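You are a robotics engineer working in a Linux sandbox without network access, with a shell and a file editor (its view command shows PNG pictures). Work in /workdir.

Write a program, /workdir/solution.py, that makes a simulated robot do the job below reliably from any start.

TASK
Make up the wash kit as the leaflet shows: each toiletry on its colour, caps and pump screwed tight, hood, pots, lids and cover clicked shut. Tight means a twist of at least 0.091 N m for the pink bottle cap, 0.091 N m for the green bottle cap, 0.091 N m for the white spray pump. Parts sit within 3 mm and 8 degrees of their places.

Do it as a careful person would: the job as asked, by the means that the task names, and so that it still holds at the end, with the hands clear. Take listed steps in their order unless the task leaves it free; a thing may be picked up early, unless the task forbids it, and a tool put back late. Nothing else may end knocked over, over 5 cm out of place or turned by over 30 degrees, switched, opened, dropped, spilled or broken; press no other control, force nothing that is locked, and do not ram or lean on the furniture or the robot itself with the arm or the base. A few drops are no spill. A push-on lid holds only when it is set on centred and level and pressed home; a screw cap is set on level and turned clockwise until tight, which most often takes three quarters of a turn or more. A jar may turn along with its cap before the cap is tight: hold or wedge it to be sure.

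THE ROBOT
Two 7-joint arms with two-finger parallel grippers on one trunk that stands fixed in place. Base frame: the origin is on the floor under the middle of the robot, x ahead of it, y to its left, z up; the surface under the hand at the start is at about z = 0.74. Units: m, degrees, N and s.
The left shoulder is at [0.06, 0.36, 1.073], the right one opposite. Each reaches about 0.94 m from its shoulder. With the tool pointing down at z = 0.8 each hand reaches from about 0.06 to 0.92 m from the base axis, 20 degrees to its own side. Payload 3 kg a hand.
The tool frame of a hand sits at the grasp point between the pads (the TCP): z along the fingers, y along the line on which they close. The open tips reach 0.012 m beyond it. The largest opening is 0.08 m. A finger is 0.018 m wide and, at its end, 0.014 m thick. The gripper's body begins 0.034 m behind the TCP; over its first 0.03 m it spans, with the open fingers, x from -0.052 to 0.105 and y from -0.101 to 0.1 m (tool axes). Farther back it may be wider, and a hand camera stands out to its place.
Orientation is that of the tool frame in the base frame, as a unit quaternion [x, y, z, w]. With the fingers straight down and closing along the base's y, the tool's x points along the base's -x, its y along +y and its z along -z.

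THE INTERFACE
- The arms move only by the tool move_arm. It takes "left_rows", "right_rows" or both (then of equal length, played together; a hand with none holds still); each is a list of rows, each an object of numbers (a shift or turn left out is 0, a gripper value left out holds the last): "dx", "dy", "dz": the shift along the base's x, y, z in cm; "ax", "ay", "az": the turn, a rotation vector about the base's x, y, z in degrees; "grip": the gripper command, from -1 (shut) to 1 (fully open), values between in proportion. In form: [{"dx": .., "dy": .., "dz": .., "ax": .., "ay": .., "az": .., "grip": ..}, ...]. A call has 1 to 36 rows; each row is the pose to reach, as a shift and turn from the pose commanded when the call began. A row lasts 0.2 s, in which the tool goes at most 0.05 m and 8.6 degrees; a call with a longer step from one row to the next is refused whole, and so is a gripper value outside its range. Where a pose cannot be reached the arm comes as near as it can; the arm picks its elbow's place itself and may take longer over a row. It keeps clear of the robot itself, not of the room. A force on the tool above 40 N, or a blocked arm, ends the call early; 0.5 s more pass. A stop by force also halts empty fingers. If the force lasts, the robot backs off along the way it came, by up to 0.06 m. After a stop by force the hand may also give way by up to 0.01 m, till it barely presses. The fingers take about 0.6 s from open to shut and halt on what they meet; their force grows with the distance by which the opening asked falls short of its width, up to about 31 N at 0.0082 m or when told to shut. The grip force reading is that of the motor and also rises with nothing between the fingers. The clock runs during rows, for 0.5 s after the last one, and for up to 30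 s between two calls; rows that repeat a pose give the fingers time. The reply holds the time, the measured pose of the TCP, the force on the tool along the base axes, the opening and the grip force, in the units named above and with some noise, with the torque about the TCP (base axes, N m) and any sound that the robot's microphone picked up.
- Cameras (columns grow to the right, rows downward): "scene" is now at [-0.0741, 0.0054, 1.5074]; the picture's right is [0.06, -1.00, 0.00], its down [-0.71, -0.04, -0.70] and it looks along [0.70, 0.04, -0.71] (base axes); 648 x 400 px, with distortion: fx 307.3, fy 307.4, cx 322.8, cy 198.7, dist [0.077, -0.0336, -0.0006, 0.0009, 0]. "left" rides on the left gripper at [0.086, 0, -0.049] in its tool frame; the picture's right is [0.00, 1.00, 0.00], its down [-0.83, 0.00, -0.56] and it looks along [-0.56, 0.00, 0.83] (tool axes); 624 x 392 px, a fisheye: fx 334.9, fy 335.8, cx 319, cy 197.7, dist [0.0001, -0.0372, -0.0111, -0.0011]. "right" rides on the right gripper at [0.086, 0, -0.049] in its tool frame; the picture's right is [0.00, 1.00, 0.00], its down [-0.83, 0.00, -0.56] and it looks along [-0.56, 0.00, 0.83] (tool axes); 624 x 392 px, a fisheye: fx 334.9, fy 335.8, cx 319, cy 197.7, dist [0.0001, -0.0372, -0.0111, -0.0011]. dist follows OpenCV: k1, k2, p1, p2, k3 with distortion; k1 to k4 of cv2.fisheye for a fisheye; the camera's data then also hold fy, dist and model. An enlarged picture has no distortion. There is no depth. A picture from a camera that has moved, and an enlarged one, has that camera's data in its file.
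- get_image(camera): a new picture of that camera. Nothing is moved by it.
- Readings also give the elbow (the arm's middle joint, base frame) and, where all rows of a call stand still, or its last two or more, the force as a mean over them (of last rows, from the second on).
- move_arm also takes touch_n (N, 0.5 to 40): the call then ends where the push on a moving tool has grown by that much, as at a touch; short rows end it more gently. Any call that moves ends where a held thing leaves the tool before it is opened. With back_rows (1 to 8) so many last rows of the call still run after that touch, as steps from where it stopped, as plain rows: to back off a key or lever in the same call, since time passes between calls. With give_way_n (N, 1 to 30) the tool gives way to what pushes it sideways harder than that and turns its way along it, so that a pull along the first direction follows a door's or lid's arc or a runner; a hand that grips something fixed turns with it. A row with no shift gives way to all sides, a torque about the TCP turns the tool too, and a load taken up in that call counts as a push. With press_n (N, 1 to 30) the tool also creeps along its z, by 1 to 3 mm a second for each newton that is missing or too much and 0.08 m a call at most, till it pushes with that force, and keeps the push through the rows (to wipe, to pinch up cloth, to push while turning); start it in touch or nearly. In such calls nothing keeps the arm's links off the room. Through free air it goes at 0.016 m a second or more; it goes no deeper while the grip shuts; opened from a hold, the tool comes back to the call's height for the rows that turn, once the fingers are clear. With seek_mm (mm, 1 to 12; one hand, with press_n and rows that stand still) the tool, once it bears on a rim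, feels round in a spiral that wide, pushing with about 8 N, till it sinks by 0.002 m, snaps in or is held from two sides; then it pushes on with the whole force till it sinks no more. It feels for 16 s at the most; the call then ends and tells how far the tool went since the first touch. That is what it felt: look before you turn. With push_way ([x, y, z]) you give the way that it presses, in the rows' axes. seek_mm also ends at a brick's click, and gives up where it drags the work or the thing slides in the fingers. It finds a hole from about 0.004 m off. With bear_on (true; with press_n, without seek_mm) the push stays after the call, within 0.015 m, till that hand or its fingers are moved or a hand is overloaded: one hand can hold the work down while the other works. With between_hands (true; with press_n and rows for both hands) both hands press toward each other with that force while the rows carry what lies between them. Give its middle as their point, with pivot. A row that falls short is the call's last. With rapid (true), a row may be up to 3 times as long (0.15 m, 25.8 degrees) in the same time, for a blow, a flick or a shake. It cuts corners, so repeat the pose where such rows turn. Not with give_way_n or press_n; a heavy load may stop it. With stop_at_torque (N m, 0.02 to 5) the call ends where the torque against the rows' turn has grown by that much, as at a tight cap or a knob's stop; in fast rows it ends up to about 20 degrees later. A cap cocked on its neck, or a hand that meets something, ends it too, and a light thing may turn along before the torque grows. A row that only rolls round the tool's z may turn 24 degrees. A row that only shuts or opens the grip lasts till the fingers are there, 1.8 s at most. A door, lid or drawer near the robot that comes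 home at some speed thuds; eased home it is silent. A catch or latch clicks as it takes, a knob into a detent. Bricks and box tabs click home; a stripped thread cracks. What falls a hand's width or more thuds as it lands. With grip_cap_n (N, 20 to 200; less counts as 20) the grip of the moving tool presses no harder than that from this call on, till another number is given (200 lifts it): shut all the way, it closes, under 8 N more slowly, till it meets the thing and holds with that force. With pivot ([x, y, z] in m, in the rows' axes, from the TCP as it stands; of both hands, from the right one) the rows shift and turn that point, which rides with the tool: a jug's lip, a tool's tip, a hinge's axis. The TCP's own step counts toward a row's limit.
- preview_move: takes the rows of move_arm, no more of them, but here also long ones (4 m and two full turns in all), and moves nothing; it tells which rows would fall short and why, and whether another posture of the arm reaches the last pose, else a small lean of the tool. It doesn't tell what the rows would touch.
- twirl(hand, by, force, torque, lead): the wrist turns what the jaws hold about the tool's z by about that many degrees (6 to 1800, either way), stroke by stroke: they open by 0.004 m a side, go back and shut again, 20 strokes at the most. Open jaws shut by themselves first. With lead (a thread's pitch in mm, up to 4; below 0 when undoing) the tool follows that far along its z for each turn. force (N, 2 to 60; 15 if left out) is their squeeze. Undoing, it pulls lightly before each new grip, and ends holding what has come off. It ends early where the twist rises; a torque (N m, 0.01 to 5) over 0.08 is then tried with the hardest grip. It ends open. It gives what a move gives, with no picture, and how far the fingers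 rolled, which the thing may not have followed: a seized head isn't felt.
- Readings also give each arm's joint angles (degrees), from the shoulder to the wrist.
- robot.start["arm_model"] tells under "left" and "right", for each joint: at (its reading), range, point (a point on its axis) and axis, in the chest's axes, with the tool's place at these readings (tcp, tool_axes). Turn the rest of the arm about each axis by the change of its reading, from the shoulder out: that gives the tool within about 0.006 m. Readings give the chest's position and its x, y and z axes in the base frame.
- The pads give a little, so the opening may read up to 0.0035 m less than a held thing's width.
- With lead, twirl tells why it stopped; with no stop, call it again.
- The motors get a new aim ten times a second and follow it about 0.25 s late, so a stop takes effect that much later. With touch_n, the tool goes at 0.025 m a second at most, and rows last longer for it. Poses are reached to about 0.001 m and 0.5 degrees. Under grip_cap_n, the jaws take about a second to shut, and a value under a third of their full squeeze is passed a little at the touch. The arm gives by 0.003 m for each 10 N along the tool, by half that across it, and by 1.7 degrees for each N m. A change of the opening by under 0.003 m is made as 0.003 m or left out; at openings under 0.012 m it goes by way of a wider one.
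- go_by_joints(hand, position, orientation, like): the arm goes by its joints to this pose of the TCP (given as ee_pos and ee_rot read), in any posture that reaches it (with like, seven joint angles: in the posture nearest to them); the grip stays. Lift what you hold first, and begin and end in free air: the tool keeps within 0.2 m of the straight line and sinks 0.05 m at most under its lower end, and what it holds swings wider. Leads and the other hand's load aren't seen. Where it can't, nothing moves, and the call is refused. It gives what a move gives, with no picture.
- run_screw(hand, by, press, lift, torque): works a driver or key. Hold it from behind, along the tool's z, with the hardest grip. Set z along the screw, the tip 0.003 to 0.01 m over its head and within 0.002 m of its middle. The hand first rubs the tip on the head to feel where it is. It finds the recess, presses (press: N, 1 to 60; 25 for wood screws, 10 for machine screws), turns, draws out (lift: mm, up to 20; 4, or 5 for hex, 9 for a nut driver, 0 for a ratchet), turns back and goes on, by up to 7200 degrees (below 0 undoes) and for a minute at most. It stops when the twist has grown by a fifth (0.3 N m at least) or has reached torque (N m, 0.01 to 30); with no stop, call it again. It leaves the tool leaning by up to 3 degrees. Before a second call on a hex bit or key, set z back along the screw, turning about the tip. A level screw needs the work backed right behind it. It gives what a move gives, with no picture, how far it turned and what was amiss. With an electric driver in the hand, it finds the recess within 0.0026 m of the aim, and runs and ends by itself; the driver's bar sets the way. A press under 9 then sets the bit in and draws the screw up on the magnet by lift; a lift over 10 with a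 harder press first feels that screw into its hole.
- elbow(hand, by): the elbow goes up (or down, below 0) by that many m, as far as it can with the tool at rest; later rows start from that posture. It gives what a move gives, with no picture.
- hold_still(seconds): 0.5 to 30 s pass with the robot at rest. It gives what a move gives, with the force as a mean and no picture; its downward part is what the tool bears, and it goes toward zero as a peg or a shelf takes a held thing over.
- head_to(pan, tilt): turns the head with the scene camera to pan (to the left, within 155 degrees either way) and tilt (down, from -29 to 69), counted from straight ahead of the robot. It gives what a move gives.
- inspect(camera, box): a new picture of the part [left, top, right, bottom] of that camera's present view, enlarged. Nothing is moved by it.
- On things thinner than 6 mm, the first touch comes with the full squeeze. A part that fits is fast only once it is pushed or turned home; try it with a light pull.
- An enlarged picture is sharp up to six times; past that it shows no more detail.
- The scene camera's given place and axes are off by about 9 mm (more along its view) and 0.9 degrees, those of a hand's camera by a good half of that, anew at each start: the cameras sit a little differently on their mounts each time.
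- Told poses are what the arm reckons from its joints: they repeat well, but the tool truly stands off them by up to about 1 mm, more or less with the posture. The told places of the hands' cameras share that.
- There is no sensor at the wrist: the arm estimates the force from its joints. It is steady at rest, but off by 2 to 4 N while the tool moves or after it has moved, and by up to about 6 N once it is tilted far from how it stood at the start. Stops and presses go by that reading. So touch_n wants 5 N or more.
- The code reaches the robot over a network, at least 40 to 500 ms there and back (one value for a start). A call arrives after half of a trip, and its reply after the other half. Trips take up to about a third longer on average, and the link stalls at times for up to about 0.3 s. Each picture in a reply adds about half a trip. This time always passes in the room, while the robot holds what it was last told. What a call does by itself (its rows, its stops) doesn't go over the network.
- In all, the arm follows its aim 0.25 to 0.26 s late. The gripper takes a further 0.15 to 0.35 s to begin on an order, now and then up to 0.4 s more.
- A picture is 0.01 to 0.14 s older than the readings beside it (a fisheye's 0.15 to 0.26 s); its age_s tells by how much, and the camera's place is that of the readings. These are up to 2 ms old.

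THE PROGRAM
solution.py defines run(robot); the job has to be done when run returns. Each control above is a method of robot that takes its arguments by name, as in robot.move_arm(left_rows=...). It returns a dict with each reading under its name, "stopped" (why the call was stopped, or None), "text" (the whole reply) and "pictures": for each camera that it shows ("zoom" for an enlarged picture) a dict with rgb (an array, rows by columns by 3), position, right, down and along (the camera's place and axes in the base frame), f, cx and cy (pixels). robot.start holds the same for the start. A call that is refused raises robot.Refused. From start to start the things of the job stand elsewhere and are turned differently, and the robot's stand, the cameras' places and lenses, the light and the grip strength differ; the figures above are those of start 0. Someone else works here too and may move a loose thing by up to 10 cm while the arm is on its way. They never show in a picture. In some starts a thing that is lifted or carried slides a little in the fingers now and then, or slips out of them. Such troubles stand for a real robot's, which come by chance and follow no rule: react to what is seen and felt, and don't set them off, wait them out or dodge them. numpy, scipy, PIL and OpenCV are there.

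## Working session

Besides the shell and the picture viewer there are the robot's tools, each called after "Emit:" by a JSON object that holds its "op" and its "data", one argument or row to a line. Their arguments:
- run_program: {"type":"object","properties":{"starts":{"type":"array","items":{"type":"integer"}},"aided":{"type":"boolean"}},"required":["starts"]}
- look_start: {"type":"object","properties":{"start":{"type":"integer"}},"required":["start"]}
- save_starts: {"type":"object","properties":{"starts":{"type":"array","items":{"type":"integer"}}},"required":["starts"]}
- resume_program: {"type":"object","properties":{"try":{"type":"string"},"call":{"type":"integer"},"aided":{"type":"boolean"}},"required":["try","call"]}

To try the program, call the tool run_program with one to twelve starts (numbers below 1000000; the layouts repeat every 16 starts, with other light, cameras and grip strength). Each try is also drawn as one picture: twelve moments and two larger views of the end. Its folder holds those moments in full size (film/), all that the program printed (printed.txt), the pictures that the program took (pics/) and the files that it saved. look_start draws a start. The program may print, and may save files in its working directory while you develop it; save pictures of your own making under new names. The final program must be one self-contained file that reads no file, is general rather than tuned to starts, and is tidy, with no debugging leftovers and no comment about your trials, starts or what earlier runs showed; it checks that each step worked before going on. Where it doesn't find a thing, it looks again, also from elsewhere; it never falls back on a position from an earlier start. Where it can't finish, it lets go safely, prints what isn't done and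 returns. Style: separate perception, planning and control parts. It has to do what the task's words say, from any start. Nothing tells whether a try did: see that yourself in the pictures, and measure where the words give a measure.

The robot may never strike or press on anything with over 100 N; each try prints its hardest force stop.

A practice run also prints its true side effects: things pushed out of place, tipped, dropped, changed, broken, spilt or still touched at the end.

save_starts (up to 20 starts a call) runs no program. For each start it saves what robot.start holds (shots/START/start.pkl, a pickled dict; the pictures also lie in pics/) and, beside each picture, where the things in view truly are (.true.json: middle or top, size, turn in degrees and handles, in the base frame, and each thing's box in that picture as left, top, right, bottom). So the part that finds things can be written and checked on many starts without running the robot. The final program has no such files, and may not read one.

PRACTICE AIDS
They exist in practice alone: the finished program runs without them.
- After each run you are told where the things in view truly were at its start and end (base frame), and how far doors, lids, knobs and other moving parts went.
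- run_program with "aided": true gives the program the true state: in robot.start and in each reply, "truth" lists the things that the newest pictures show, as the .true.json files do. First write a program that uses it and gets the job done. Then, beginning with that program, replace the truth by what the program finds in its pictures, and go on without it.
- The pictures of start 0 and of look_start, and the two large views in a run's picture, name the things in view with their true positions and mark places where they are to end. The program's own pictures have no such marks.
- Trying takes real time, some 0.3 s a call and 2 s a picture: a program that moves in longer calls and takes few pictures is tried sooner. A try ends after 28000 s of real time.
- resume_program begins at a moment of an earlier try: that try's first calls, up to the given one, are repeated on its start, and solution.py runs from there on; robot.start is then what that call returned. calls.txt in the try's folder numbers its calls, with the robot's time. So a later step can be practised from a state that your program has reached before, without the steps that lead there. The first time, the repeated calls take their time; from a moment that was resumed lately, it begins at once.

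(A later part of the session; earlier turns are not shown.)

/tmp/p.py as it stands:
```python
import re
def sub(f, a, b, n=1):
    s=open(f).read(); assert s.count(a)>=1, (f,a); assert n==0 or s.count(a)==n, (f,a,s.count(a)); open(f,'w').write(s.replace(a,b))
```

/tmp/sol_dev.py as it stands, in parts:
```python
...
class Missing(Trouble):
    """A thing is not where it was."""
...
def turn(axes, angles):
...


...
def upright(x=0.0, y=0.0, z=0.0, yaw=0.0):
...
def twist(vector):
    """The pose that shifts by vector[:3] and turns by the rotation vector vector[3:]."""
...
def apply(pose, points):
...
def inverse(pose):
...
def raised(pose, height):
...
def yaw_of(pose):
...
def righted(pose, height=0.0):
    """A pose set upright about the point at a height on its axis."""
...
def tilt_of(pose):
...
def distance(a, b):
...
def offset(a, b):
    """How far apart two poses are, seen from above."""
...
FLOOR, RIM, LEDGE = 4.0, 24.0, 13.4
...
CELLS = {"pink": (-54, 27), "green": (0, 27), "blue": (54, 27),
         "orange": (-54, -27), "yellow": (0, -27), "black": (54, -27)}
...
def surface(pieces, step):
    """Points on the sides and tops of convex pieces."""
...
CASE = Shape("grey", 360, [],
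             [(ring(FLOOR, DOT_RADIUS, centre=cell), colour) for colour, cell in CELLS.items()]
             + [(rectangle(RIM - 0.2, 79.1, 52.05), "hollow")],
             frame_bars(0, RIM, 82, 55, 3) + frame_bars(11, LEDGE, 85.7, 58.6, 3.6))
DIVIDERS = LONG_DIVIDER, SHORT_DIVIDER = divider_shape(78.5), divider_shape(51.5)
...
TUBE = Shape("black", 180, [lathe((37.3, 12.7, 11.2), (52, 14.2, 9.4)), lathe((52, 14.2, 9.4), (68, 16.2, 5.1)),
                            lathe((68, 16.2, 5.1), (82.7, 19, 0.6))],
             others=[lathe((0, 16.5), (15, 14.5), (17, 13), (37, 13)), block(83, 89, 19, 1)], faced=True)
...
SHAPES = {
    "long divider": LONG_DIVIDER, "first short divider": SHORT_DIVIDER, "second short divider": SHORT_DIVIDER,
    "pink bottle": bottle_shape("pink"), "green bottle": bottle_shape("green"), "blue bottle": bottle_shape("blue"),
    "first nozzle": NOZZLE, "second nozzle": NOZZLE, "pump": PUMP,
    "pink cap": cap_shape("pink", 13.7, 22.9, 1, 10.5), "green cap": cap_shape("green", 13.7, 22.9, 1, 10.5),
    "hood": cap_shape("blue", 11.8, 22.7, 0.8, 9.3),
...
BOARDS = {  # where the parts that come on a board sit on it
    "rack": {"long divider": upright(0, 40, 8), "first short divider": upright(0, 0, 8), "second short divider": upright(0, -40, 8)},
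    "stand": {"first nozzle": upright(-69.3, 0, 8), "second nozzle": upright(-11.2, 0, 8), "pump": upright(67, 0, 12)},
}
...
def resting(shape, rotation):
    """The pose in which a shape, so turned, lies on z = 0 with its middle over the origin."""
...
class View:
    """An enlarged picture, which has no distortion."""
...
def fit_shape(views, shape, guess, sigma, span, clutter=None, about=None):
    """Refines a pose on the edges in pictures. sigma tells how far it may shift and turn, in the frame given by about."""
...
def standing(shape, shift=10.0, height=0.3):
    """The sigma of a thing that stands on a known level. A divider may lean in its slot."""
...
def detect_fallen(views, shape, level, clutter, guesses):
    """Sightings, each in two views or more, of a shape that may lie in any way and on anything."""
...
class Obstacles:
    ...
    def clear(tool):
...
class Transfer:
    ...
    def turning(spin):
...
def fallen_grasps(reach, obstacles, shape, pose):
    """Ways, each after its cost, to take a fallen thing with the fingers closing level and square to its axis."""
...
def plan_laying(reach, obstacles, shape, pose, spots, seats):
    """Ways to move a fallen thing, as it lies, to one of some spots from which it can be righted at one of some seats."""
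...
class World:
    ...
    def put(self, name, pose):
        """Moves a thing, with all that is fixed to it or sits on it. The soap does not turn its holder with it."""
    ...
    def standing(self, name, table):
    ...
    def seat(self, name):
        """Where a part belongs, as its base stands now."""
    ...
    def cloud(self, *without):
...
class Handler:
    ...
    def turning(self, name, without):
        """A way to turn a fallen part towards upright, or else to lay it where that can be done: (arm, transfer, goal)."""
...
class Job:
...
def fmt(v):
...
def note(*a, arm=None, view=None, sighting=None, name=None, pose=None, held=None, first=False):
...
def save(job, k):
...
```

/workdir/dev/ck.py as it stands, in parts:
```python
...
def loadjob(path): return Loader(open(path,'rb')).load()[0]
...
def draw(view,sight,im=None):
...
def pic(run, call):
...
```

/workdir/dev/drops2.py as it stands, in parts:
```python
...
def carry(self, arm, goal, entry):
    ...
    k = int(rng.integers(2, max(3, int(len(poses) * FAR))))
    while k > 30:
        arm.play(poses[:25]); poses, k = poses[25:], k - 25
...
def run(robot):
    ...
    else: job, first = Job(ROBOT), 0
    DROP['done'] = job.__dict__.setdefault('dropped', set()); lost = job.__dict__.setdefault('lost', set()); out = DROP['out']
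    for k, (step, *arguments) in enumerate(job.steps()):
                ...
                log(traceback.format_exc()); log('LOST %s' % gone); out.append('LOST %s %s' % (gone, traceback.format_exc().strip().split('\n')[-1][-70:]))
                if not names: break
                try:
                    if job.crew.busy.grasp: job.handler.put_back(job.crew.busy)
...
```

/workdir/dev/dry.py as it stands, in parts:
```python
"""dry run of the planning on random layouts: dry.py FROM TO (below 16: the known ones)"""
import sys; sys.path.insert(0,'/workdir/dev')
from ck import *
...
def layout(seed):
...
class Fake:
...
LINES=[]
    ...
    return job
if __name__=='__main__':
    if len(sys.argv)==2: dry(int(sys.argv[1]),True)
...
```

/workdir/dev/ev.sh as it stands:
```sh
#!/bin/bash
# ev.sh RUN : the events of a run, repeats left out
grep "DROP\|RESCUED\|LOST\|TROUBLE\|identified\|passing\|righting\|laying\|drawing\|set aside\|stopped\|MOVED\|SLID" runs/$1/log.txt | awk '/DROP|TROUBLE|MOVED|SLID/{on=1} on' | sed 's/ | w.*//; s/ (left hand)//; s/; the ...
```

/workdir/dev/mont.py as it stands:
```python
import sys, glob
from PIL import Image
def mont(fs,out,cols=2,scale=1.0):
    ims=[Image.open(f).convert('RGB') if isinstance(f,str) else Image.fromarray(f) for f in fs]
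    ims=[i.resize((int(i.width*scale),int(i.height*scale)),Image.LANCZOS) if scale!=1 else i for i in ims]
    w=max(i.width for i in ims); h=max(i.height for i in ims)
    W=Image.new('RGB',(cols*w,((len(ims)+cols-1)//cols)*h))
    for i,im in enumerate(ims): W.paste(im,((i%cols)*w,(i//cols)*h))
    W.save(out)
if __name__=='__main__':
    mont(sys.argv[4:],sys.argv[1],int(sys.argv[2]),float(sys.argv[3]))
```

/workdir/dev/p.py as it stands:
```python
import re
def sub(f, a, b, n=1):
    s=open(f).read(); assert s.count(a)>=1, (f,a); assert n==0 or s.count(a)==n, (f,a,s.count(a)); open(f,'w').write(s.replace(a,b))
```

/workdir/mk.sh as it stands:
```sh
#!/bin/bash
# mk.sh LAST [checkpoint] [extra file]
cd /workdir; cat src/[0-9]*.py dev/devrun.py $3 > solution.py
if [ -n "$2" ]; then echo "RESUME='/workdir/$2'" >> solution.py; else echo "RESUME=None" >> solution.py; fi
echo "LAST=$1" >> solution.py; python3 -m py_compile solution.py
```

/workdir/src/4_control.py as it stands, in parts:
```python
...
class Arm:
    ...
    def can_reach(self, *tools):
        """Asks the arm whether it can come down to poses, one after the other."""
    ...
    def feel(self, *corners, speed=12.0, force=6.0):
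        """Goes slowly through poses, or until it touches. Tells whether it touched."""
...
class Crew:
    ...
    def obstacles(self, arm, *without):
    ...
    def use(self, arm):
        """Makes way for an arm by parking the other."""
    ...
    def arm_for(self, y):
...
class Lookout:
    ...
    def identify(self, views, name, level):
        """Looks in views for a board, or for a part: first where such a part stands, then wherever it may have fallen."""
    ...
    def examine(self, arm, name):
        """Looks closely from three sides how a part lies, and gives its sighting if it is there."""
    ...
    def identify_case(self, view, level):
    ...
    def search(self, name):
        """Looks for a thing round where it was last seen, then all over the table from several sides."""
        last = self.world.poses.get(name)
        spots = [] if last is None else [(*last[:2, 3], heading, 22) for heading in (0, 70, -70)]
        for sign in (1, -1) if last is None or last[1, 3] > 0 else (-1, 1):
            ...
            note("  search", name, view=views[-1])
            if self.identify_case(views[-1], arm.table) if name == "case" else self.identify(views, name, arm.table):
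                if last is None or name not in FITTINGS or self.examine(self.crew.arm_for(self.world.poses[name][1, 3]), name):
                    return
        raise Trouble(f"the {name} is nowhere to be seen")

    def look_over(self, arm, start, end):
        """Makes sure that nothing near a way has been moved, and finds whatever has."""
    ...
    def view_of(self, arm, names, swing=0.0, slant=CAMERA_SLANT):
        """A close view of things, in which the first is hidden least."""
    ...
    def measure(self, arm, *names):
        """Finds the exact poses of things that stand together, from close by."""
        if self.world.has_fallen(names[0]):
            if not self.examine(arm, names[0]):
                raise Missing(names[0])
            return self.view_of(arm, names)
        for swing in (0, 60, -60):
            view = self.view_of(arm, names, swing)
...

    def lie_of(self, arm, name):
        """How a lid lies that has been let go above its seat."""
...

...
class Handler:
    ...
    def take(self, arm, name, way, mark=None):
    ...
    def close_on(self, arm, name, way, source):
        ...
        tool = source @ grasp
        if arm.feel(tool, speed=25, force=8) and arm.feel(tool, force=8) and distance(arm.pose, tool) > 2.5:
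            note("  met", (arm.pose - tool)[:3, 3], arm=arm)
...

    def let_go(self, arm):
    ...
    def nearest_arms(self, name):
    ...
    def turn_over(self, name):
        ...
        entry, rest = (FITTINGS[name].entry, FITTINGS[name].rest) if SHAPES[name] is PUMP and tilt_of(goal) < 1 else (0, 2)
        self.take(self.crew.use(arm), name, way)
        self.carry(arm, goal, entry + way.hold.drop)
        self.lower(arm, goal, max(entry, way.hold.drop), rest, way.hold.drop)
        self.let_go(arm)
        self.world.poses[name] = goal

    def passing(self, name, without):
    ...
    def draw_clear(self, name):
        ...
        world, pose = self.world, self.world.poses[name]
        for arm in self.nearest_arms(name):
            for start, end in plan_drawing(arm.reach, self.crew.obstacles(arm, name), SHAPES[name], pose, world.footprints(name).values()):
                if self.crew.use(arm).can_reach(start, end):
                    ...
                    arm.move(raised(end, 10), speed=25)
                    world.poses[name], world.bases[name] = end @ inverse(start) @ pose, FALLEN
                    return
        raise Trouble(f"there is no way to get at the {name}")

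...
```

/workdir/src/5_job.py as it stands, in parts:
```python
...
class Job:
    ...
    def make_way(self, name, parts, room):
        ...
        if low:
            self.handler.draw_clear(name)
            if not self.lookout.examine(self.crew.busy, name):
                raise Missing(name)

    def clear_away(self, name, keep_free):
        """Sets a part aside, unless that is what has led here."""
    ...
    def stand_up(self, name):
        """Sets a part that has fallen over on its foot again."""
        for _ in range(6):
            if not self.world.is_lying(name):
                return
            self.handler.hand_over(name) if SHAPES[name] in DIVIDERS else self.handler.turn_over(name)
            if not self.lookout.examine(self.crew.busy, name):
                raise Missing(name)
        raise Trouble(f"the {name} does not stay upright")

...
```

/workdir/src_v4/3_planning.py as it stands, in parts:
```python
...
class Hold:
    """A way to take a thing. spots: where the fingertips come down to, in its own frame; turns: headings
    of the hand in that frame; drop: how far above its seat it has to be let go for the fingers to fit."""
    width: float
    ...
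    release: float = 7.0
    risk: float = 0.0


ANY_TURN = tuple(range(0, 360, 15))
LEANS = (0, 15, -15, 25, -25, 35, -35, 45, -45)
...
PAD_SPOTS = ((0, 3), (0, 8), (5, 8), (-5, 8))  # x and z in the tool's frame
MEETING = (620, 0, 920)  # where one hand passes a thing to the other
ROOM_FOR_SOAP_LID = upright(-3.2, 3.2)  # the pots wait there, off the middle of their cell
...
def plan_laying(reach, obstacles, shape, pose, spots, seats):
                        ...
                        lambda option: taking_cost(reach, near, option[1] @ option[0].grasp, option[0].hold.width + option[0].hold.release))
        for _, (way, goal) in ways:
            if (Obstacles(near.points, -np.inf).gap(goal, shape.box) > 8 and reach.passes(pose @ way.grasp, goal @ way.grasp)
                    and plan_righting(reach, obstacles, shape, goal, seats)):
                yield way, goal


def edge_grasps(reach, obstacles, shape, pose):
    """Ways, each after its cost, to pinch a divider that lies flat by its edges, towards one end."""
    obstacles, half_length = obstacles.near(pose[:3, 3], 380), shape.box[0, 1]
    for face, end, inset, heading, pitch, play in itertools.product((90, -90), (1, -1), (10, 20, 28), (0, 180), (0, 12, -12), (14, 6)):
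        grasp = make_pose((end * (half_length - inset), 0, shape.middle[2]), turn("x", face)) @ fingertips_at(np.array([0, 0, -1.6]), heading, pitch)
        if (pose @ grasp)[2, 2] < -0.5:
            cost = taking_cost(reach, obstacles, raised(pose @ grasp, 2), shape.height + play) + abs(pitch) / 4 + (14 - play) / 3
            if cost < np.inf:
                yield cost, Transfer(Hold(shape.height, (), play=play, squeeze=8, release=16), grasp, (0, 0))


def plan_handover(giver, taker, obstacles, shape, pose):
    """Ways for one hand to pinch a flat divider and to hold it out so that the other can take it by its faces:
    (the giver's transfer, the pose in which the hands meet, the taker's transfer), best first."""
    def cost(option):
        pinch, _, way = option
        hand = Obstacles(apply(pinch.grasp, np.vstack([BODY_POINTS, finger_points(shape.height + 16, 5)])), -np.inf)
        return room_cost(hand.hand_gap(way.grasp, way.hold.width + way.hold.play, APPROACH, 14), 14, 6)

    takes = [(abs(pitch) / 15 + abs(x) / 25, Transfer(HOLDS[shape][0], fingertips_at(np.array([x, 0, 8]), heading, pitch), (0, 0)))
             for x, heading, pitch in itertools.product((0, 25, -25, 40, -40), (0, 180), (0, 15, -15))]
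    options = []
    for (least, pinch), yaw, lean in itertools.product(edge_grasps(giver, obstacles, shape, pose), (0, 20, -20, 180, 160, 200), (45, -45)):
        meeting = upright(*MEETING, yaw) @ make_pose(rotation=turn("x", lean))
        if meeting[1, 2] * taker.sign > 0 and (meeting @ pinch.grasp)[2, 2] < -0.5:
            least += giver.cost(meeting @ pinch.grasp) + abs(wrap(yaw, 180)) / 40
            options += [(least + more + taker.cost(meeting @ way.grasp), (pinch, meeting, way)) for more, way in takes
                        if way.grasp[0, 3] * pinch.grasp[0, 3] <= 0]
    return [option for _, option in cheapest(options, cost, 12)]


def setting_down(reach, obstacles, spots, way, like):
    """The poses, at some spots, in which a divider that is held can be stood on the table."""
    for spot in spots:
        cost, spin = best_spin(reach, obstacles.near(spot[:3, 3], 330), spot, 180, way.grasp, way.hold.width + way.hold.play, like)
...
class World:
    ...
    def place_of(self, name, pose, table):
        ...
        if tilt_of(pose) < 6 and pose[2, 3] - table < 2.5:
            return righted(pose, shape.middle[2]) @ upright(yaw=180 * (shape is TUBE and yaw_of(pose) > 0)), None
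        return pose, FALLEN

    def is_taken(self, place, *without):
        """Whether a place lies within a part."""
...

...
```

```bash
cd /workdir; python3 - <<'E'
import sys; sys.path.insert(0,'dev')
from p import sub
f='src/3_planning.py'
sub(f,'''    of the hand in that frame; drop: how far above its seat it has to be let go for the fingers to fit."""''',
'''    of the hand in that frame; drop: how far above its seat it has to be let go for the fingers to fit;
    grope: how much deeper the fingers go, so that they surely bear on what is round a thing that stands out little."""''')
sub(f,"""    risk: float = 0.0

""","""    risk: float = 0.0
    grope: float = 0.0

""")
sub(f,"Transfer(Hold(shape.height, (), play=play, squeeze=8, release=16), grasp, (0, 0))","Transfer(Hold(shape.height, (), play=play, squeeze=8, release=16, grope=GROPE), grasp, (0, 0))")
sub(f,"MEETING = (620","GROPE = 2.5\nMEETING = (620")
sub(f,"""        for _, (way, goal) in ways:
            if (Obstacles(near.points, -np.inf).gap(goal, shape.box) > 8 and reach.passes(pose @ way.grasp, goal @ way.grasp)
                    and plan_righting(reach, obstacles, shape, goal, seats)):
                yield way, goal
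""","""        for _, (way, goal) in ways:
            if ((offset(goal, pose) > 25 or goal[:3, 2] @ pose[:3, 2] < 0.95) and Obstacles(near.points, -np.inf).gap(goal, shape.box) > 8
                    and reach.passes(pose @ way.grasp, goal @ way.grasp) and plan_righting(reach, obstacles, shape, goal, seats)):
                yield way, goal


def pinched(points):
    \"\"\"The middle and width of what the fingers would close on, of points in the tool's frame; None if it would slip out.\"\"\"
    inside, around = (points[(abs(points[:, 0]) < FINGER_HALF + more) & (points[:, 2] < TIP + more)] for more in (-1.2, 0.8))
    if not len(inside) or np.ptp(around[:, 1]) > min(np.ptp(inside[:, 1]) + 0.4, 62) or np.ptp(inside[:, 1]) < 6:
        return None
    low, high = inside[:, 1].min(), inside[:, 1].max()
    first, second = (inside[abs(inside[:, 1] - side) < 0.5][:, ::2] for side in (low, high))
    apart = np.maximum(first.min(axis=0), second.min(axis=0)) - np.minimum(first.max(axis=0), second.max(axis=0))
    return ((low + high) / 2, high - low) if apart.max() < 0.2 * (high - low) else None


def plan_lifting(reach, obstacles, shape, pose, spots):
    \"\"\"Ways to pinch whatever stands out of a thing that is hemmed in, and to lay it down at one of some spots.\"\"\"
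    def cost(way):
        tool = pose @ way.grasp
        if box_gaps(apply(inverse(way.grasp), shape.points[::5]), BODY).min() < 1.5:
            return np.inf
        return taking_cost(reach, near, tool, way.hold.width + way.hold.play)

    points, middle = apply(pose, surface(shape.pieces + shape.others, 1.3)), apply(pose, shape.middle)
    near, options = obstacles.near(middle, 330), []
    square = [np.degrees(np.arctan2(y, x)) + k for x, y, z in pose[:3, :3].T if abs(z) < 0.9 for k in range(0, 360, 90)]
    shifts = [along for along in (0, 8, -8, 18, -18, 30, -30, 50, -50) if abs(along) < shape.radius]
    for heading, along in itertools.product(square + list(range(0, 360, 15)), shifts):
        way = turn("z", heading)[:, 0]
        strip = points[abs((points - middle) @ way - along) < 24]
        top = strip[abs((strip - middle) @ way - along) < 6, 2].max(initial=0)
        for pitch, depth in itertools.product((0, 15, -15, 30, -30), (2.3, 3, 4.5, 7, 11, 16, 22)):
            tool = fingertips_at(np.r_[(middle + along * way)[:2], top - depth], heading, pitch)
            pinch = pinched(apply(inverse(tool), strip))
            for play in (12, 5) if pinch else ():
                hold = Hold(pinch[1], (), play=play, squeeze=4.5, grope=GROPE * (depth < 5))
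                options.append((20 / depth + abs(pitch) / 15 + abs(along) / 15 + 12 / play, Transfer(hold, inverse(pose) @ tool @ upright(y=pinch[0]), (0, 0))))
    lean = resting(shape, pose[:3, :3])
    for (_, way), spot in itertools.product(cheapest(options, cost, 6), spots):
        place = upright(*spot[:2, 3], obstacles.table)
        way.hold.drop = max(0, 2 - Obstacles(np.zeros((0, 3)), obstacles.table).hand_gap(place @ lean @ way.grasp @ upright(z=TIP - FINGER[0, 5]), 0))
        room, spin = best_spin(reach, obstacles.near(place[:3, 3], 330), raised(place, way.hold.drop), 0, lean @ way.grasp,
                               way.hold.width + way.hold.release, pose @ way.grasp)
        goal = place @ upright(yaw=spin) @ lean
        if room < np.inf and offset(goal, pose) > 25 and Obstacles(obstacles.points, -np.inf).gap(goal, shape.box) > 8:
            yield way, goal
""")
sub(f,"""            return righted(pose, shape.middle[2]) @ upright(yaw=180 * (shape is TUBE and yaw_of(pose) > 0)), None
""","""            return righted(pose, shape.middle[2]) @ upright(yaw=180 * (shape is TUBE and yaw_of(pose) > 0)), None
        if shape in DIVIDERS and abs(tilt_of(pose) - 90) < 9:
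            pose = pose @ twist((*shape.middle, np.degrees(np.arctan(pose[2, 2] / pose[2, 1])), 0, 0)) @ upright(*-shape.middle)
""")
sub(f,"""    def is_taken(self, place, *without):""","""    def gap_to_case(self, name):
        return floor_gap(footprint(SHAPES[name], self.poses[name]), footprint(CASE, self.poses["case"]))

    def is_taken(self, place, *without):""")
f='src/4_control.py'
sub(f,"""        if arm.feel(tool, speed=25, force=8) and arm.feel(tool, force=8) and distance(arm.pose, tool) > 2.5:""",
"""        deepest = raised(tool, -hold.grope)
        if arm.feel(deepest, speed=25, force=8) and arm.feel(deepest, force=8) and distance(arm.pose, tool) > 2.5:""")
sub(f,"""            if self.identify_case(views[-1], arm.table) if name == "case" else self.identify(views, name, arm.table):
                if last is None or name not in FITTINGS or self.examine(self.crew.arm_for(self.world.poses[name][1, 3]), name):
                    return
""","""            poses, bases = dict(world.poses), dict(world.bases)
            if self.identify_case(views[-1], arm.table) if name == "case" else self.identify(views, name, arm.table):
                if last is None or name not in FITTINGS:
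                    return
                found = self.examine(self.crew.arm_for(world.poses[name][1, 3]), name)
                if found and world.bases[name] not in BOARDS:
                    world.poses = poses | {name: world.poses[name]}
                if found:
                    return
                world.poses, world.bases = poses, bases
""")
sub(f,"""        last = self.world.poses.get(name)
        spots =""","""        world, last = self.world, self.world.poses.get(name)
        spots =""")
sub(f,"""        if self.world.has_fallen(names[0]):
            if not self.examine(arm, names[0]):
                raise Missing(names[0])
            return self.view_of(arm, names)
""","""        if self.world.has_fallen(names[0]):
            self.check_fallen(arm, names[0])
            return self.view_of(arm, names)
""")
sub(f,"""    def lie_of(self, arm, name):""","""    def check_fallen(self, arm, name):
        \"\"\"Finds how a part lies that has fallen, and where the case is if it may have been touched.\"\"\"
        if self.world.gap_to_case(name) < 40:
            self.measure(arm, "case")
        if not self.examine(arm, name):
            raise Missing(name)

    def lie_of(self, arm, name):""")
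sub(f,"""        self.take(self.crew.use(arm), name, way)
        self.carry(arm, goal, entry + way.hold.drop)
        self.lower(arm, goal, max(entry, way.hold.drop), rest, way.hold.drop)
        self.let_go(arm)
        self.world.poses[name] = goal
""","""        self.relay(self.crew.use(arm), name, way, goal, entry, rest)

    def relay(self, arm, name, way, goal, entry=0.0, rest=2.0):
        \"\"\"Takes a part that lies anyhow and puts it down in another pose.\"\"\"
        self.take(arm, name, way)
        self.carry(arm, goal, entry + way.hold.drop)
        self.lower(arm, goal, max(entry, way.hold.drop), rest, way.hold.drop)
        self.let_go(arm)
        self.world.poses[name], self.world.bases[name] = goal, FALLEN

    def lift_out(self, name):
        \"\"\"Lifts a part that the fingers cannot get round out into the open, if enough of it stands out. Tells whether it did.\"\"\"
        world, shape, pose = self.world, SHAPES[name], self.world.poses[name]
        for arm in self.nearest_arms(name):
            spots = free_spots(arm.reach, shape, pose, world.footprints(name).values())
            for way, goal in itertools.islice(plan_lifting(arm.reach, self.crew.obstacles(arm, name), shape, pose, spots), 12):
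                if self.crew.use(arm).can_reach(pose @ way.grasp, raised(goal, way.hold.drop) @ way.grasp):
                    note("  lifting", name, arm.side, "take", angles_of(pose @ way.grasp), "put", angles_of(goal @ way.grasp), tilt_of(pose), way.grasp[:3, 3], goal, way.hold.width, way.hold.grope, way.hold.drop)
                    self.relay(arm, name, way, goal)
                    return True
""")
sub(f,"""        for arm in self.nearest_arms(name):
            for start, end in plan_drawing(""","""        sunk = world.gap_to_case(name) < -30 and apply(pose, SHAPES[name].middle)[2] < world.poses["case"][2, 3] + RIM
        for arm in [] if sunk else self.nearest_arms(name):
            for start, end in plan_drawing(""")
sub(f,"""        \"\"\"Draws a part that the fingers cannot get round out into the open.\"\"\"""","""        \"\"\"Draws a part out into the open with the fingertips, unless it would take the case along.\"\"\"""")
sub(f,"""                    world.poses[name], world.bases[name] = end @ inverse(start) @ pose, FALLEN
                    return
""","""                    world.poses[name], world.bases[name] = end @ inverse(start) @ pose, FALLEN
                    return self.lookout.look_over(arm, start, end)
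""")
f='src/5_job.py'
sub(f,"""        if low:
            self.handler.draw_clear(name)
            if not self.lookout.examine(self.crew.busy, name):
                raise Missing(name)
""","""        if low and not self.handler.lift_out(name):
            self.handler.draw_clear(name)
""")
sub(f,"""        for _ in range(6):
            if not self.world.is_lying(name):
                return
            self.handler.hand_over(name) if SHAPES[name] in DIVIDERS else self.handler.turn_over(name)
            if not self.lookout.examine(self.crew.busy, name):
                raise Missing(name)
""","""        for _ in range(6):
            if self.world.has_fallen(name):
                self.lookout.check_fallen(self.crew.arm_for(self.world.poses[name][1, 3]), name)
            if not self.world.is_lying(name):
                return
            self.handler.hand_over(name) if SHAPES[name] in DIVIDERS else self.handler.turn_over(name)
""")
E
grep -n "def draw_clear" -A18 src/4_control.py | cut -c1-170
```

```text
636:    def draw_clear(self, name):
637-        """Draws a part out into the open with the fingertips, unless it would take the case along."""
638-        world, pose = self.world, self.world.poses[name]
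639-        sunk = world.gap_to_case(name) < -30 and apply(pose, SHAPES[name].middle)[2] < world.poses["case"][2, 3] + RIM
640-        for arm in [] if sunk else self.nearest_arms(name):
641-            for start, end in plan_drawing(arm.reach, self.crew.obstacles(arm, name), SHAPES[name], pose, world.footprints(name).values()):
642-                if self.crew.use(arm).can_reach(start, end):
643-                    self.crew.travel(arm, raised(start, 18), 0)
644-                    arm.feel(raised(start, -12), force=5)
645-                    depth = arm.pose[2, 3] - start[2, 3] - 2.5
646-                    note("  drawing", name, angles_of(start), (end - start)[:2, 3], depth, arm=arm)
647-                    arm.move(raised(start, depth), raised(end, depth), speed=25)
648-                    note("  drawn", arm=arm)
649-                    arm.move(raised(end, 10), speed=25)
650-                    world.poses[name], world.bases[name] = end @ inverse(start) @ pose, FALLEN
651-                    return self.lookout.look_over(arm, start, end)
652-        raise Trouble(f"there is no way to get at the {name}")
653-
654-    def drag(self, arm, name, goal, holds, along=()):
```

```bash
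cd /workdir; cat > dev/tlift.py <<'E'
import sys; sys.path.insert(0,'/workdir/dev')
from dry import *
def world(upto):
    job=Job(Fake()); w=job.world; w.poses,w.bases,w.scenery=layout(0); w.put('case',upright(672,0,740,-90))
    for a in job.crew.arms: a.table=740.0
    for n in FITTINGS:
        if n==upto: break
        w.poses[n]=w.seat(n); w.bases[n]=FITTINGS[n].base
    return job,w
rng=np.random.default_rng(1)
def trial(name,pose=None,tilt=0):
    job,w=world(name); shape=SHAPES[name]
    if pose is None:
        cell=CELLS[rng.choice(['orange','yellow','black'])]; r=24-np.ptp(shape.points[:,0])/2-(3 if tilt%180 else 0)
        pose=w.poses['case']@upright(*(cell+rng.uniform(-r,r,2)),FLOOR,rng.uniform(0,360))@resting(shape,turn('x',tilt))
    w.poses[name],w.bases[name]=pose,FALLEN; LINES.clear(); t=time.time()
    job.handler.relay=lambda *a: None
    direct=job.handler.turning(name,[]) if tilt_of(pose)>12 else None
    t1=time.time(); r=job.handler.lift_out(name)
    print(name,'%.0f'%tilt_of(pose),'direct',bool(direct),'%.0fs'%(t1-t),'lift',r,'%.0fs'%(time.time()-t1),LINES[-1][-135:] if r else '',flush=True)
if __name__=='__main__':
    for a in sys.argv[1:]:
        n,ts=a.split(':')
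        for tilt in ts.split(','): trial(n,tilt=float(tilt))
E
export OMP_NUM_THREADS=1 OPENBLAS_NUM_THREADS=1; (timeout 550 python3 dev/tlift.py "pink cap:0,0,180,180,90,90,90" > /tmp/d0.txt 2>&1) & sleep 3; timeout 550 python3 dev/tlift.py "hood:0,180,90,90" "second nozzle:0,64,64,139,139" > /tmp/d1.txt 2>&1; wait; cat /tmp/d0.txt /tmp/d1.txt | cut -c1-200
```

```text
pink cap 0 direct False 0s lift True 32s   lifting pink cap right take [180.0 -0.0 0.0] put [180.0 -0.0 0.0] 0.00 [-2.5 7.6 28.9] (550.0 -10.0 740.0 y-108.5) 27.29 0.00 0
pink cap 0 direct False 0s lift True 35s   lifting pink cap left take [180.0 -0.0 0.0] put [180.0 -0.0 0.0] 0.00 [-0.0 -0.0 32.9] (550.0 0.0 740.0 y-152.0) 27.35 2.50 0
pink cap 180 direct False 57s lift True 33s   lifting pink cap left take [-75.0 15.0 0.0] put [-105.0 15.0 0.0] 180.00 [1.8 7.5 -7.9] (550.0 50.0 762.9 y90.0) 27.35 0.00 0
pink cap 180 direct False 66s lift True 37s   lifting pink cap right take [165.0 -0.0 0.0] put [165.0 -0.0 0.0] 180.00 [0.0 -0.0 -10.0] (550.0 -0.0 762.9 y0.0) 27.36 2.50 0
pink cap 90 direct False 9s lift None 21s 
pink cap 90 direct False 10s lift True 7s   lifting pink cap left take [-179.9 -0.0 0.0] put [-179.9 -0.0 0.0] 90.00 [0.0 19.7 11.4] (550.0 38.6 753.6 y-179.9) 22.90 0.00 0
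pink cap 90 direct False 8s lift None 23s 
hood 0 direct False 0s lift True 35s   lifting hood right take [180.0 -15.0 0.0] put [120.0 -15.0 0.0] 0.00 [-0.1 0.3 33.1] (550.0 -150.0 740.0 y-168.5) 23.55 2.50 0
hood 180 direct False 69s lift True 39s   lifting hood left take [-165.0 -0.0 0.0] put [-165.0 -0.0 0.0] 180.00 [0.0 -0.0 -10.0] (550.0 -0.0 762.7 y0.0) 23.56 2.50 0
hood 90 direct False 11s lift True 14s   lifting hood left take [-0.0 15.0 0.0] put [-105.0 15.0 0.0] 90.00 [-0.3 23.7 11.3] (539.0 42.7 751.7 y76.3) 22.74 2.50 0
hood 90 direct False 12s lift True 15s   lifting hood right take [-165.0 -0.0 0.0] put [180.0 -0.0 0.0] 90.00 [-0.0 21.8 11.3] (549.8 -21.3 751.7 y178.8) 22.90 2.50 0
second nozzle 0 direct False 0s lift None 38s 
second nozzle 64 direct False 9s lift None 37s 
second nozzle 64 direct False 9s lift None 37s 
second nozzle 139 direct False 10s lift None 39s 
second nozzle 139 direct False 8s lift None 33s 
```

```bash
cd /workdir; python3 - <<'E'
import sys; sys.path.insert(0,'dev')
from p import sub
sub('dev/drops2.py',"""    while k > 30:""","""    over = [j for j, p in enumerate(poses[:-3]) if j > 1 and floor_gap(footprint(SHAPES[name], p @ arm.grasp.pose), footprint(CASE, self.world.poses['case'])) < 0]
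    if OVER and over: k = int(rng.choice(over))
    while k > 30:""")
sub('dev/drops2.py',"                if not names: break\n","                if not names or OVER: break\n")
sub('dev/drops2.py',"DROP['done'] = job.__dict__.setdefault('dropped', set());","DROP['done'] = set();")
E
grep "== step" runs/045_start67/log.txt; ./mk.sh 9 runs/045_start67/ck06.pkl dev/drops2.py; echo "SEED=1;FAR=.85;OVER=True;DROPPING={n:1 for n in FITTINGS if n!='cover'}" >> solution.py
```

```text
== step 0 done; resume ck01 at call 61; t 178 cpu 50
== step 1 done; resume ck02 at call 82; t 226 cpu 1
== step 2 done; resume ck03 at call 109; t 284 cpu 9
== step 3 done; resume ck04 at call 176; t 428 cpu 15
== step 4 done; resume ck05 at call 244; t 563 cpu 10
== step 5 done; resume ck06 at call 426; t 959 cpu 24
== step 6 done; resume ck07 at call 637; t 1450 cpu 33
== step 7 done; resume ck08 at call 727; t 1670 cpu 24
== step 8 done; resume ck09 at call 984; t 2435 cpu 183
== step 9 done; resume ck10 at call 1093; t 2687 cpu 23
== step 10 done; resume ck11 at call 1101; t 2697 cpu 1
== step 11 done; resume ck12 at call 1133; t 2773 cpu 3
```

Emit:
{"op": "resume_program", "data": {
  "try": "runs/045_start67",
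  "call": 426,
  "aided": true
}}

```text
start 67: the program ran to its end; ended at 2654 s after 688 calls; force stops 0; side effects: none; picture: runs/046_start67/film.png
truly, at the start (base frame, m): grey wash case middle [0.706, -0.019, 0.752], turned -95.0 degrees; long divider middle [0.852, 0.275, 0.757], turned -85.0 degrees; short divider middle [0.812, 0.271, 0.757], turned -85.0 degrees; short divider middle [0.772, 0.267, 0.757], turned -85.0 degrees; pink travel bottle middle [0.825, 0.11, 0.777], turned -104.0 degrees; white bottle nozzle middle [0.711, -0.228, 0.756], turned -99.0 degrees; green travel bottle middle [0.702, 0.155, 0.777], turned -119.0 degrees; white bottle nozzle middle [0.702, -0.286, 0.756], turned -99.0 degrees; blue spray bottle middle [0.684, 0.319, 0.777], turned -84.0 degrees; orange cream pot middle [0.579, 0.126, 0.753], turned -107.0 degrees; yellow soap holder middle [0.693, 0.244, 0.748], turned -106.0 degrees; small soap cake middle [0.601, 0.325, 0.75], turned -108.0 degrees; small black tube middle [0.571, 0.391, 0.784], turned -86.0 degrees; pink bottle cap middle [0.704, -0.159, 0.752], turned -87.0 degrees; green bottle cap middle [0.634, -0.142, 0.752], turned -81.0 degrees; white spray pump middle [0.69, -0.363, 0.795], turned -99.0 degrees
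truly, at the end (base frame, m): grey wash case middle [0.673, 0.001, 0.752], turned -90.0 degrees; long divider middle [0.673, 0.001, 0.753], turned -90.0 degrees; short divider middle [0.673, 0.028, 0.753], turned 0.0 degrees; short divider middle [0.672, -0.026, 0.753], turned 0.0 degrees; pink travel bottle middle [0.701, 0.055, 0.781], turned -90.0 degrees; white bottle nozzle middle [0.701, 0.055, 0.819], turned -66.0 degrees; green travel bottle middle [0.701, 0.002, 0.781], turned -91.0 degrees; white bottle nozzle middle [0.701, 0.002, 0.819], turned -107.0 degrees; blue spray bottle middle [0.7, -0.053, 0.781], turned -89.0 degrees; orange cream pot middle [0.646, 0.056, 0.757], turned -5.0 degrees; yellow soap holder middle [0.645, 0.002, 0.752], turned -180.0 degrees; small soap cake middle [0.601, 0.325, 0.75], turned -108.0 degrees; small black tube middle [0.666, -0.144, 0.75], turned -70.0 degrees; pink bottle cap middle [0.701, 0.055, 0.819], turned 46.0 degrees; green bottle cap middle [0.701, 0.002, 0.819], turned 146.0 degrees; white spray pump middle [0.7, -0.053, 0.796], turned -104.0 degrees
pink cap:160; green cap:141; hood:65; soap holder:15; orange pot:97; LOST ['tube'] <run_path>.Blocked: there is no way to take the tube []
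```

```bash
cd /workdir; sed -i 's/laying\\|drawing/laying\\|lifting\\|drawing/' dev/ev.sh; W=175 dev/ev.sh 046_start67 | grep -v "TRUE SLIDE\|not where"
```

```text
DROP pink cap row 16/21 at (721.9 36.0 840.3 y31.7) gap to case -23
#444   identified pink cap (784.4 17.1 739.0 y-90.0) 0.72 None ERR [-0.6 -1.9] 
#458 TROUBLE there is no way to take the pink cap
#459   lifting pink cap left take [-165.0 -15.0 0.0] put [-135.0 -15.0 -0.0] 91.32 [8.3 6.4 12.1] (690.5 166.3 753.1 y56.4) 26.07 0.00 0
#476   identified pink cap (695.7 171.4 752.5 y41.8) 0.90 fallen ERR [-0.6 -0.1] 
#477   laying pink cap left take [-48.0 -19.3 -0.3] put [90.0 -18.0 -0.0] tilts 91.30 90.00 [0.0 2.9 12.9] (700.0 138.6 752.6 y180.0) 0.00
#493   identified pink cap (698.3 139.6 752.6 y179.9) 0.92 fallen ERR [-0.7 0.0] 
#494   righting pink cap left take [-90.1 17.3 0.0] put [59.9 -48.0 -0.0] tilts 89.34 24.00 [0.0 2.9 12.9] (702.3 154.0 744.5 y-30.1) 0
#510   identified pink cap (708.2 159.7 738.6 y-0.0) 0.93 None ERR [0.2 -0.3] 
RESCUED pink cap
DROP green cap row 8/15 at (666.9 -67.0 852.5 y-15.7) gap to case -32
#618   identified green cap (642.0 -42.9 772.1 y-166.6) 0.82 fallen ERR [-1.8 -0.6] 
#632 TROUBLE there is no way to take the green cap
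#633   lifting green cap right take [177.0 -0.0 -0.0] put [177.0 -0.0 -0.0] 130.28 [-8.2 0.2 -6.0] (568.7 -150.1 764.1 y-179.1) 27.42 0.00 0
#649   identified green cap (539.0 -146.0 761.4 y104.9) 0.90 fallen ERR [0.1 -0.0] 
#650   righting green cap right take [90.2 23.5 -0.6] put [89.9 -50.0 0.0] tilts 179.26 106.00 [0.0 3.3 4.7] (550.0 -139.0 758.6 y-0.1) 0
#666   identified green cap (551.5 -129.3 752.7 y-1.1) 0.94 fallen ERR [-0.7 -0.8] 
#667   righting green cap right take [89.0 29.4 0.1] put [88.9 -48.0 0.0] tilts 89.37 12.00 [0.0 6.9 16.0] (550.0 -147.6 742.3 y-1.1) 0
#683   identified green cap (549.8 -148.9 738.8 y-1.1) 0.93 None ERR [-0.2 0.1] 
RESCUED green cap
DROP hood row 14/18 at (698.4 -62.5 853.0 y29.8) gap to case -34
#770   identified hood (654.4 -228.9 739.5 y-90.0) 0.77 None
#776   identified hood (665.3 -232.8 750.0 y-105.3) 0.94 fallen
#782   identified hood (665.2 -232.8 750.4 y-105.4) 0.94 fallen
#783   righting hood right take [-15.3 16.9 0.0] put [-15.4 -50.0 0.0] tilts 88.86 22.00 [0.0 7.6 14.5] (594.1 -231.1 743.9 y-105.4) 0
#802   identified hood (601.7 -235.4 738.6 y-105.4) 0.85 None
RESCUED hood
DROP soap holder row 18/26 at (645.5 1.6 837.8 y179.7) gap to case -55
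#848   identified soap holder (644.6 1.5 742.7 y-90.0) 0.92 case ERR [-0.4 -0.5] -0
RESCUED soap holder
DROP orange pot row 8/20 at (634.6 68.0 817.2 y164.9) gap to case -41
#877   identified orange pot (642.2 59.3 762.8 y44.1) 0.87 fallen ERR [-0.4 -0.4] 
#891 TROUBLE there is no way to take the orange pot
#892   lifting orange pot left take [180.0 -0.0 0.0] put [-165.0 0.0 0.0] 68.39 [1.1 13.2 17.1] (629.5 206.3 758.8 y59.2) 46.09 0.00 0
#899   SLID
#910   identified orange pot (698.0 253.9 739.0 y-90.0) 0.61 None ERR [7.0 1.9] 
#923   righting orange pot left take [-39.3 -36.4 -0.1] put [-84.4 30.0 0.0] tilts 90.43 24.00 [0.0 2.4 13.8] (659.5 225.3 747.7 y5.6) 0
#944   identified orange pot (658.1 222.4 738.5 y-0.0) 0.94 None ERR [0.1 -0.6] 
RESCUED orange pot
DROP tube row 23/33 at (619.3 -23.9 776.7 y-90.1) gap to case -22
#986   identified tube (577.6 -14.1 757.2 y-79.8) 0.84 fallen ERR [-1.3 -1.2] 7
#992   identified tube (577.4 -13.3 755.0 y-78.5) 0.84 fallen ERR [-1.5 -0.7] 9
#1000   identified tube (577.6 -13.6 754.8 y-78.7) 0.82 fallen ERR [-1.3 -0.9] 8
#1000 TROUBLE there is no way to take the tube
#1001   lifting tube right take [3.4 -0.0 0.0] put [3.4 -0.0 0.0] 97.70 [1.1 8.1 50.8] (679.3 -165.5 757.2 y-78.7) 30.02 0.00 0
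#1018   identified tube (679.3 -164.8 755.3 y-77.8) 0.83 fallen ERR [-1.5 -0.7] 8
#1018 TROUBLE there is no way to take the tube
#1019   lifting tube right take [4.2 -0.0 0.0] put [19.2 -0.0 0.0] 98.06 [1.1 8.1 50.8] (705.8 -129.5 757.4 y-62.8) 30.01 0.00 0
#1037   identified tube (706.4 -128.2 756.0 y-61.3) 0.79 fallen ERR [0.2 -0.7] 10
#1038   lifting tube right take [19.3 -0.0 0.0] put [19.3 -0.0 0.0] 98.65 [1.3 8.1 50.7] (675.5 -149.2 757.8 y-61.3) 29.95 0.00 0
#1054   identified tube (675.0 -148.7 755.1 y-62.1) 0.84 fallen ERR [-1.1 -0.6] 8
#1055   lifting tube right take [15.0 0.0 -0.0] put [15.0 0.0 -0.0] 98.00 [1.9 6.8 59.1] (705.4 -128.6 757.4 y-62.1) 32.37 0.00 0
#1073   identified tube (705.5 -129.1 755.6 y-61.8) 0.82 fallen ERR [-1.7 -0.7] 9
#1074   lifting tube right take [15.0 -0.0 0.0] put [15.0 -0.0 0.0] 98.32 [1.9 6.8 59.1] (675.5 -149.0 757.6 y-61.8) 32.32 0.00 0
#1090   identified tube (675.3 -149.1 755.5 y-59.6) 0.81 fallen ERR [-1.0 -0.5] 10
#1091   lifting tube right take [19.1 -0.0 0.0] put [19.1 -0.0 0.0] 97.87 [1.6 8.1 50.8] (705.7 -129.2 757.4 y-59.6) 29.83 0.00 0
#1112   identified tube (705.6 -128.8 756.0 y-61.7) 0.83 fallen ERR [-1.4 -0.7] 8
LOST ['tube']
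```

```bash
cd /workdir; ls runs/046_start67/*.pkl; cat > /tmp/t.py <<'E'
import sys; sys.path.insert(0,'/workdir/dev')
from ck import *
job=loadjob('runs/046_start67/ck08.pkl'); w=job.world; n='tube'; p=w.poses[n]; print(p, w.bases[n]); shape=SHAPES[n]
print('lowest',apply(p,shape.points)[:,2].min(), job.crew.right.table)
for arm in job.crew.arms:
    ob=job.crew.obstacles(arm,n)
    g=fallen_grasps(arm.reach,ob,shape,p); print(arm.side,len(g),[tuple(np.rint(angles_of(p@x[2].grasp))) for x in g][:40:3])
    spots=free_spots(arm.reach,shape,w.standing(n,arm.table),w.footprints(n).values(),5); print([fmt(s) for s in spots])
    print(len(plan_righting(arm.reach,ob,shape,p,spots)), len(list(itertools.islice(plan_laying(arm.reach,ob,shape,p,spots,spots),2))))
E
python3 /tmp/t.py | sed 's/np.float64//g' | cut -c1-400; grep -n "preview" runs/046_start67/log.txt | tail -3 | cut -c1-300
```

```text
runs/046_start67/ck07.pklTraceback (most recent call last):
  File "/tmp/t.py", line 3, in <module>
    job=loadjob('runs/046_start67/ck08.pkl'); w=job.world; n='tube'; p=w.poses[n]; print(p, w.bases[n]); shape=SHAPES[n]
  File "/workdir/dev/ck.py", line 8, in loadjob
    def loadjob(path): return Loader(open(path,'rb')).load()[0]
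                                     ~~~~^^^^^^^^^^^
FileNotFoundError: [Errno 2] No such file or directory: 'runs/046_start67/ck08.pkl'
```

```bash
cd /workdir; grep -n "identified tube" -B4 runs/046_start67/log.txt | tail -6 | cut -c1-150; cat > /tmp/t.py <<'E'
import sys; sys.path.insert(0,'/workdir/dev')
from ck import *
job=loadjob('runs/046_start67/ck07.pkl'); w=job.world; n='tube'; shape=SHAPES[n]; r='runs/046_start67'
for m in ('soap holder','orange pot'): w.poses[m]=w.seat(m); w.bases[m]='case'
cs=[int(l.split()[0]) for l in open(r+'/calls.txt') if l.strip().endswith('inspect')]
arm=job.crew.right
views=[View(pic(r,c),arm.camera) for c in cs[-3:]]
ss=detect_fallen(views,shape,arm.table,w.cloud('cover',n),[]); s=max(ss,key=lambda s:s.merit); p=s.pose; print(p,s.support)
Image.fromarray(np.hstack([cv2.resize(draw(v,fit_shape([v],shape,p,(.01,)*6,2)),(520,520)) for v in views])).save('/tmp/m.png')
w.poses[n],w.bases[n]=p,FALLEN
print('lowest',apply(p,shape.points)[:,2].min(), job.crew.right.table)
for arm in job.crew.arms:
    ob=job.crew.obstacles(arm,n)
    g=fallen_grasps(arm.reach,ob,shape,p); print(arm.side,len(g),[tuple(np.rint(angles_of(p@x[2].grasp))) for x in g][:40:3])
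    spots=free_spots(arm.reach,shape,w.standing(n,arm.table),w.footprints(n).values(),5); print([fmt(s) for s in spots])
    print(len(plan_righting(arm.reach,ob,shape,p,spots)), len(list(itertools.islice(plan_laying(arm.reach,ob,shape,p,spots,spots),2))))
E
python3 /tmp/t.py | sed 's/np.float64//g' | cut -c1-400
```

```text
--
613-#1112   examine tube
614-#1112     option 0.83 0.83 (705.6 -128.8 756.0 y-61.7) 98.50 ['fallen']
615-#1112     option 0.83 0.83 (705.6 -128.8 756.0 y-61.7) 98.50 ['fallen']
616-#1112     option 0.83 0.83 (705.6 -128.8 756.1 y-61.7) 98.50 ['fallen']
617:#1112   identified tube (705.6 -128.8 756.0 y-61.7) 0.83 fallen ERR [-1.4 -0.7] 8
[[   0.34   -0.18   -0.92  705.58]
 [  -0.93    0.06   -0.36 -128.79]
 [   0.12    0.98   -0.15  756.05]
 [   0.      0.      0.      1.  ]] 0.8349886076790946
lowest 737.8182207116076 739.4826446669675
left 0 []
['(550.0 -140.0 739.0 y-61.7)', '(550.0 -100.0 739.0 y-61.7)', '(550.0 -60.0 739.0 y-61.7)', '(550.0 -20.0 739.0 y-61.7)', '(580.0 -120.0 739.0 y-61.7)']
0 0
right 0 []
['(590.0 -180.0 739.5 y-61.7)', '(710.0 -140.0 739.5 y-61.7)', '(580.0 -220.0 739.5 y-61.7)', '(620.0 -160.0 739.5 y-61.7)', '(550.0 -160.0 739.5 y-61.7)']
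0 0
```

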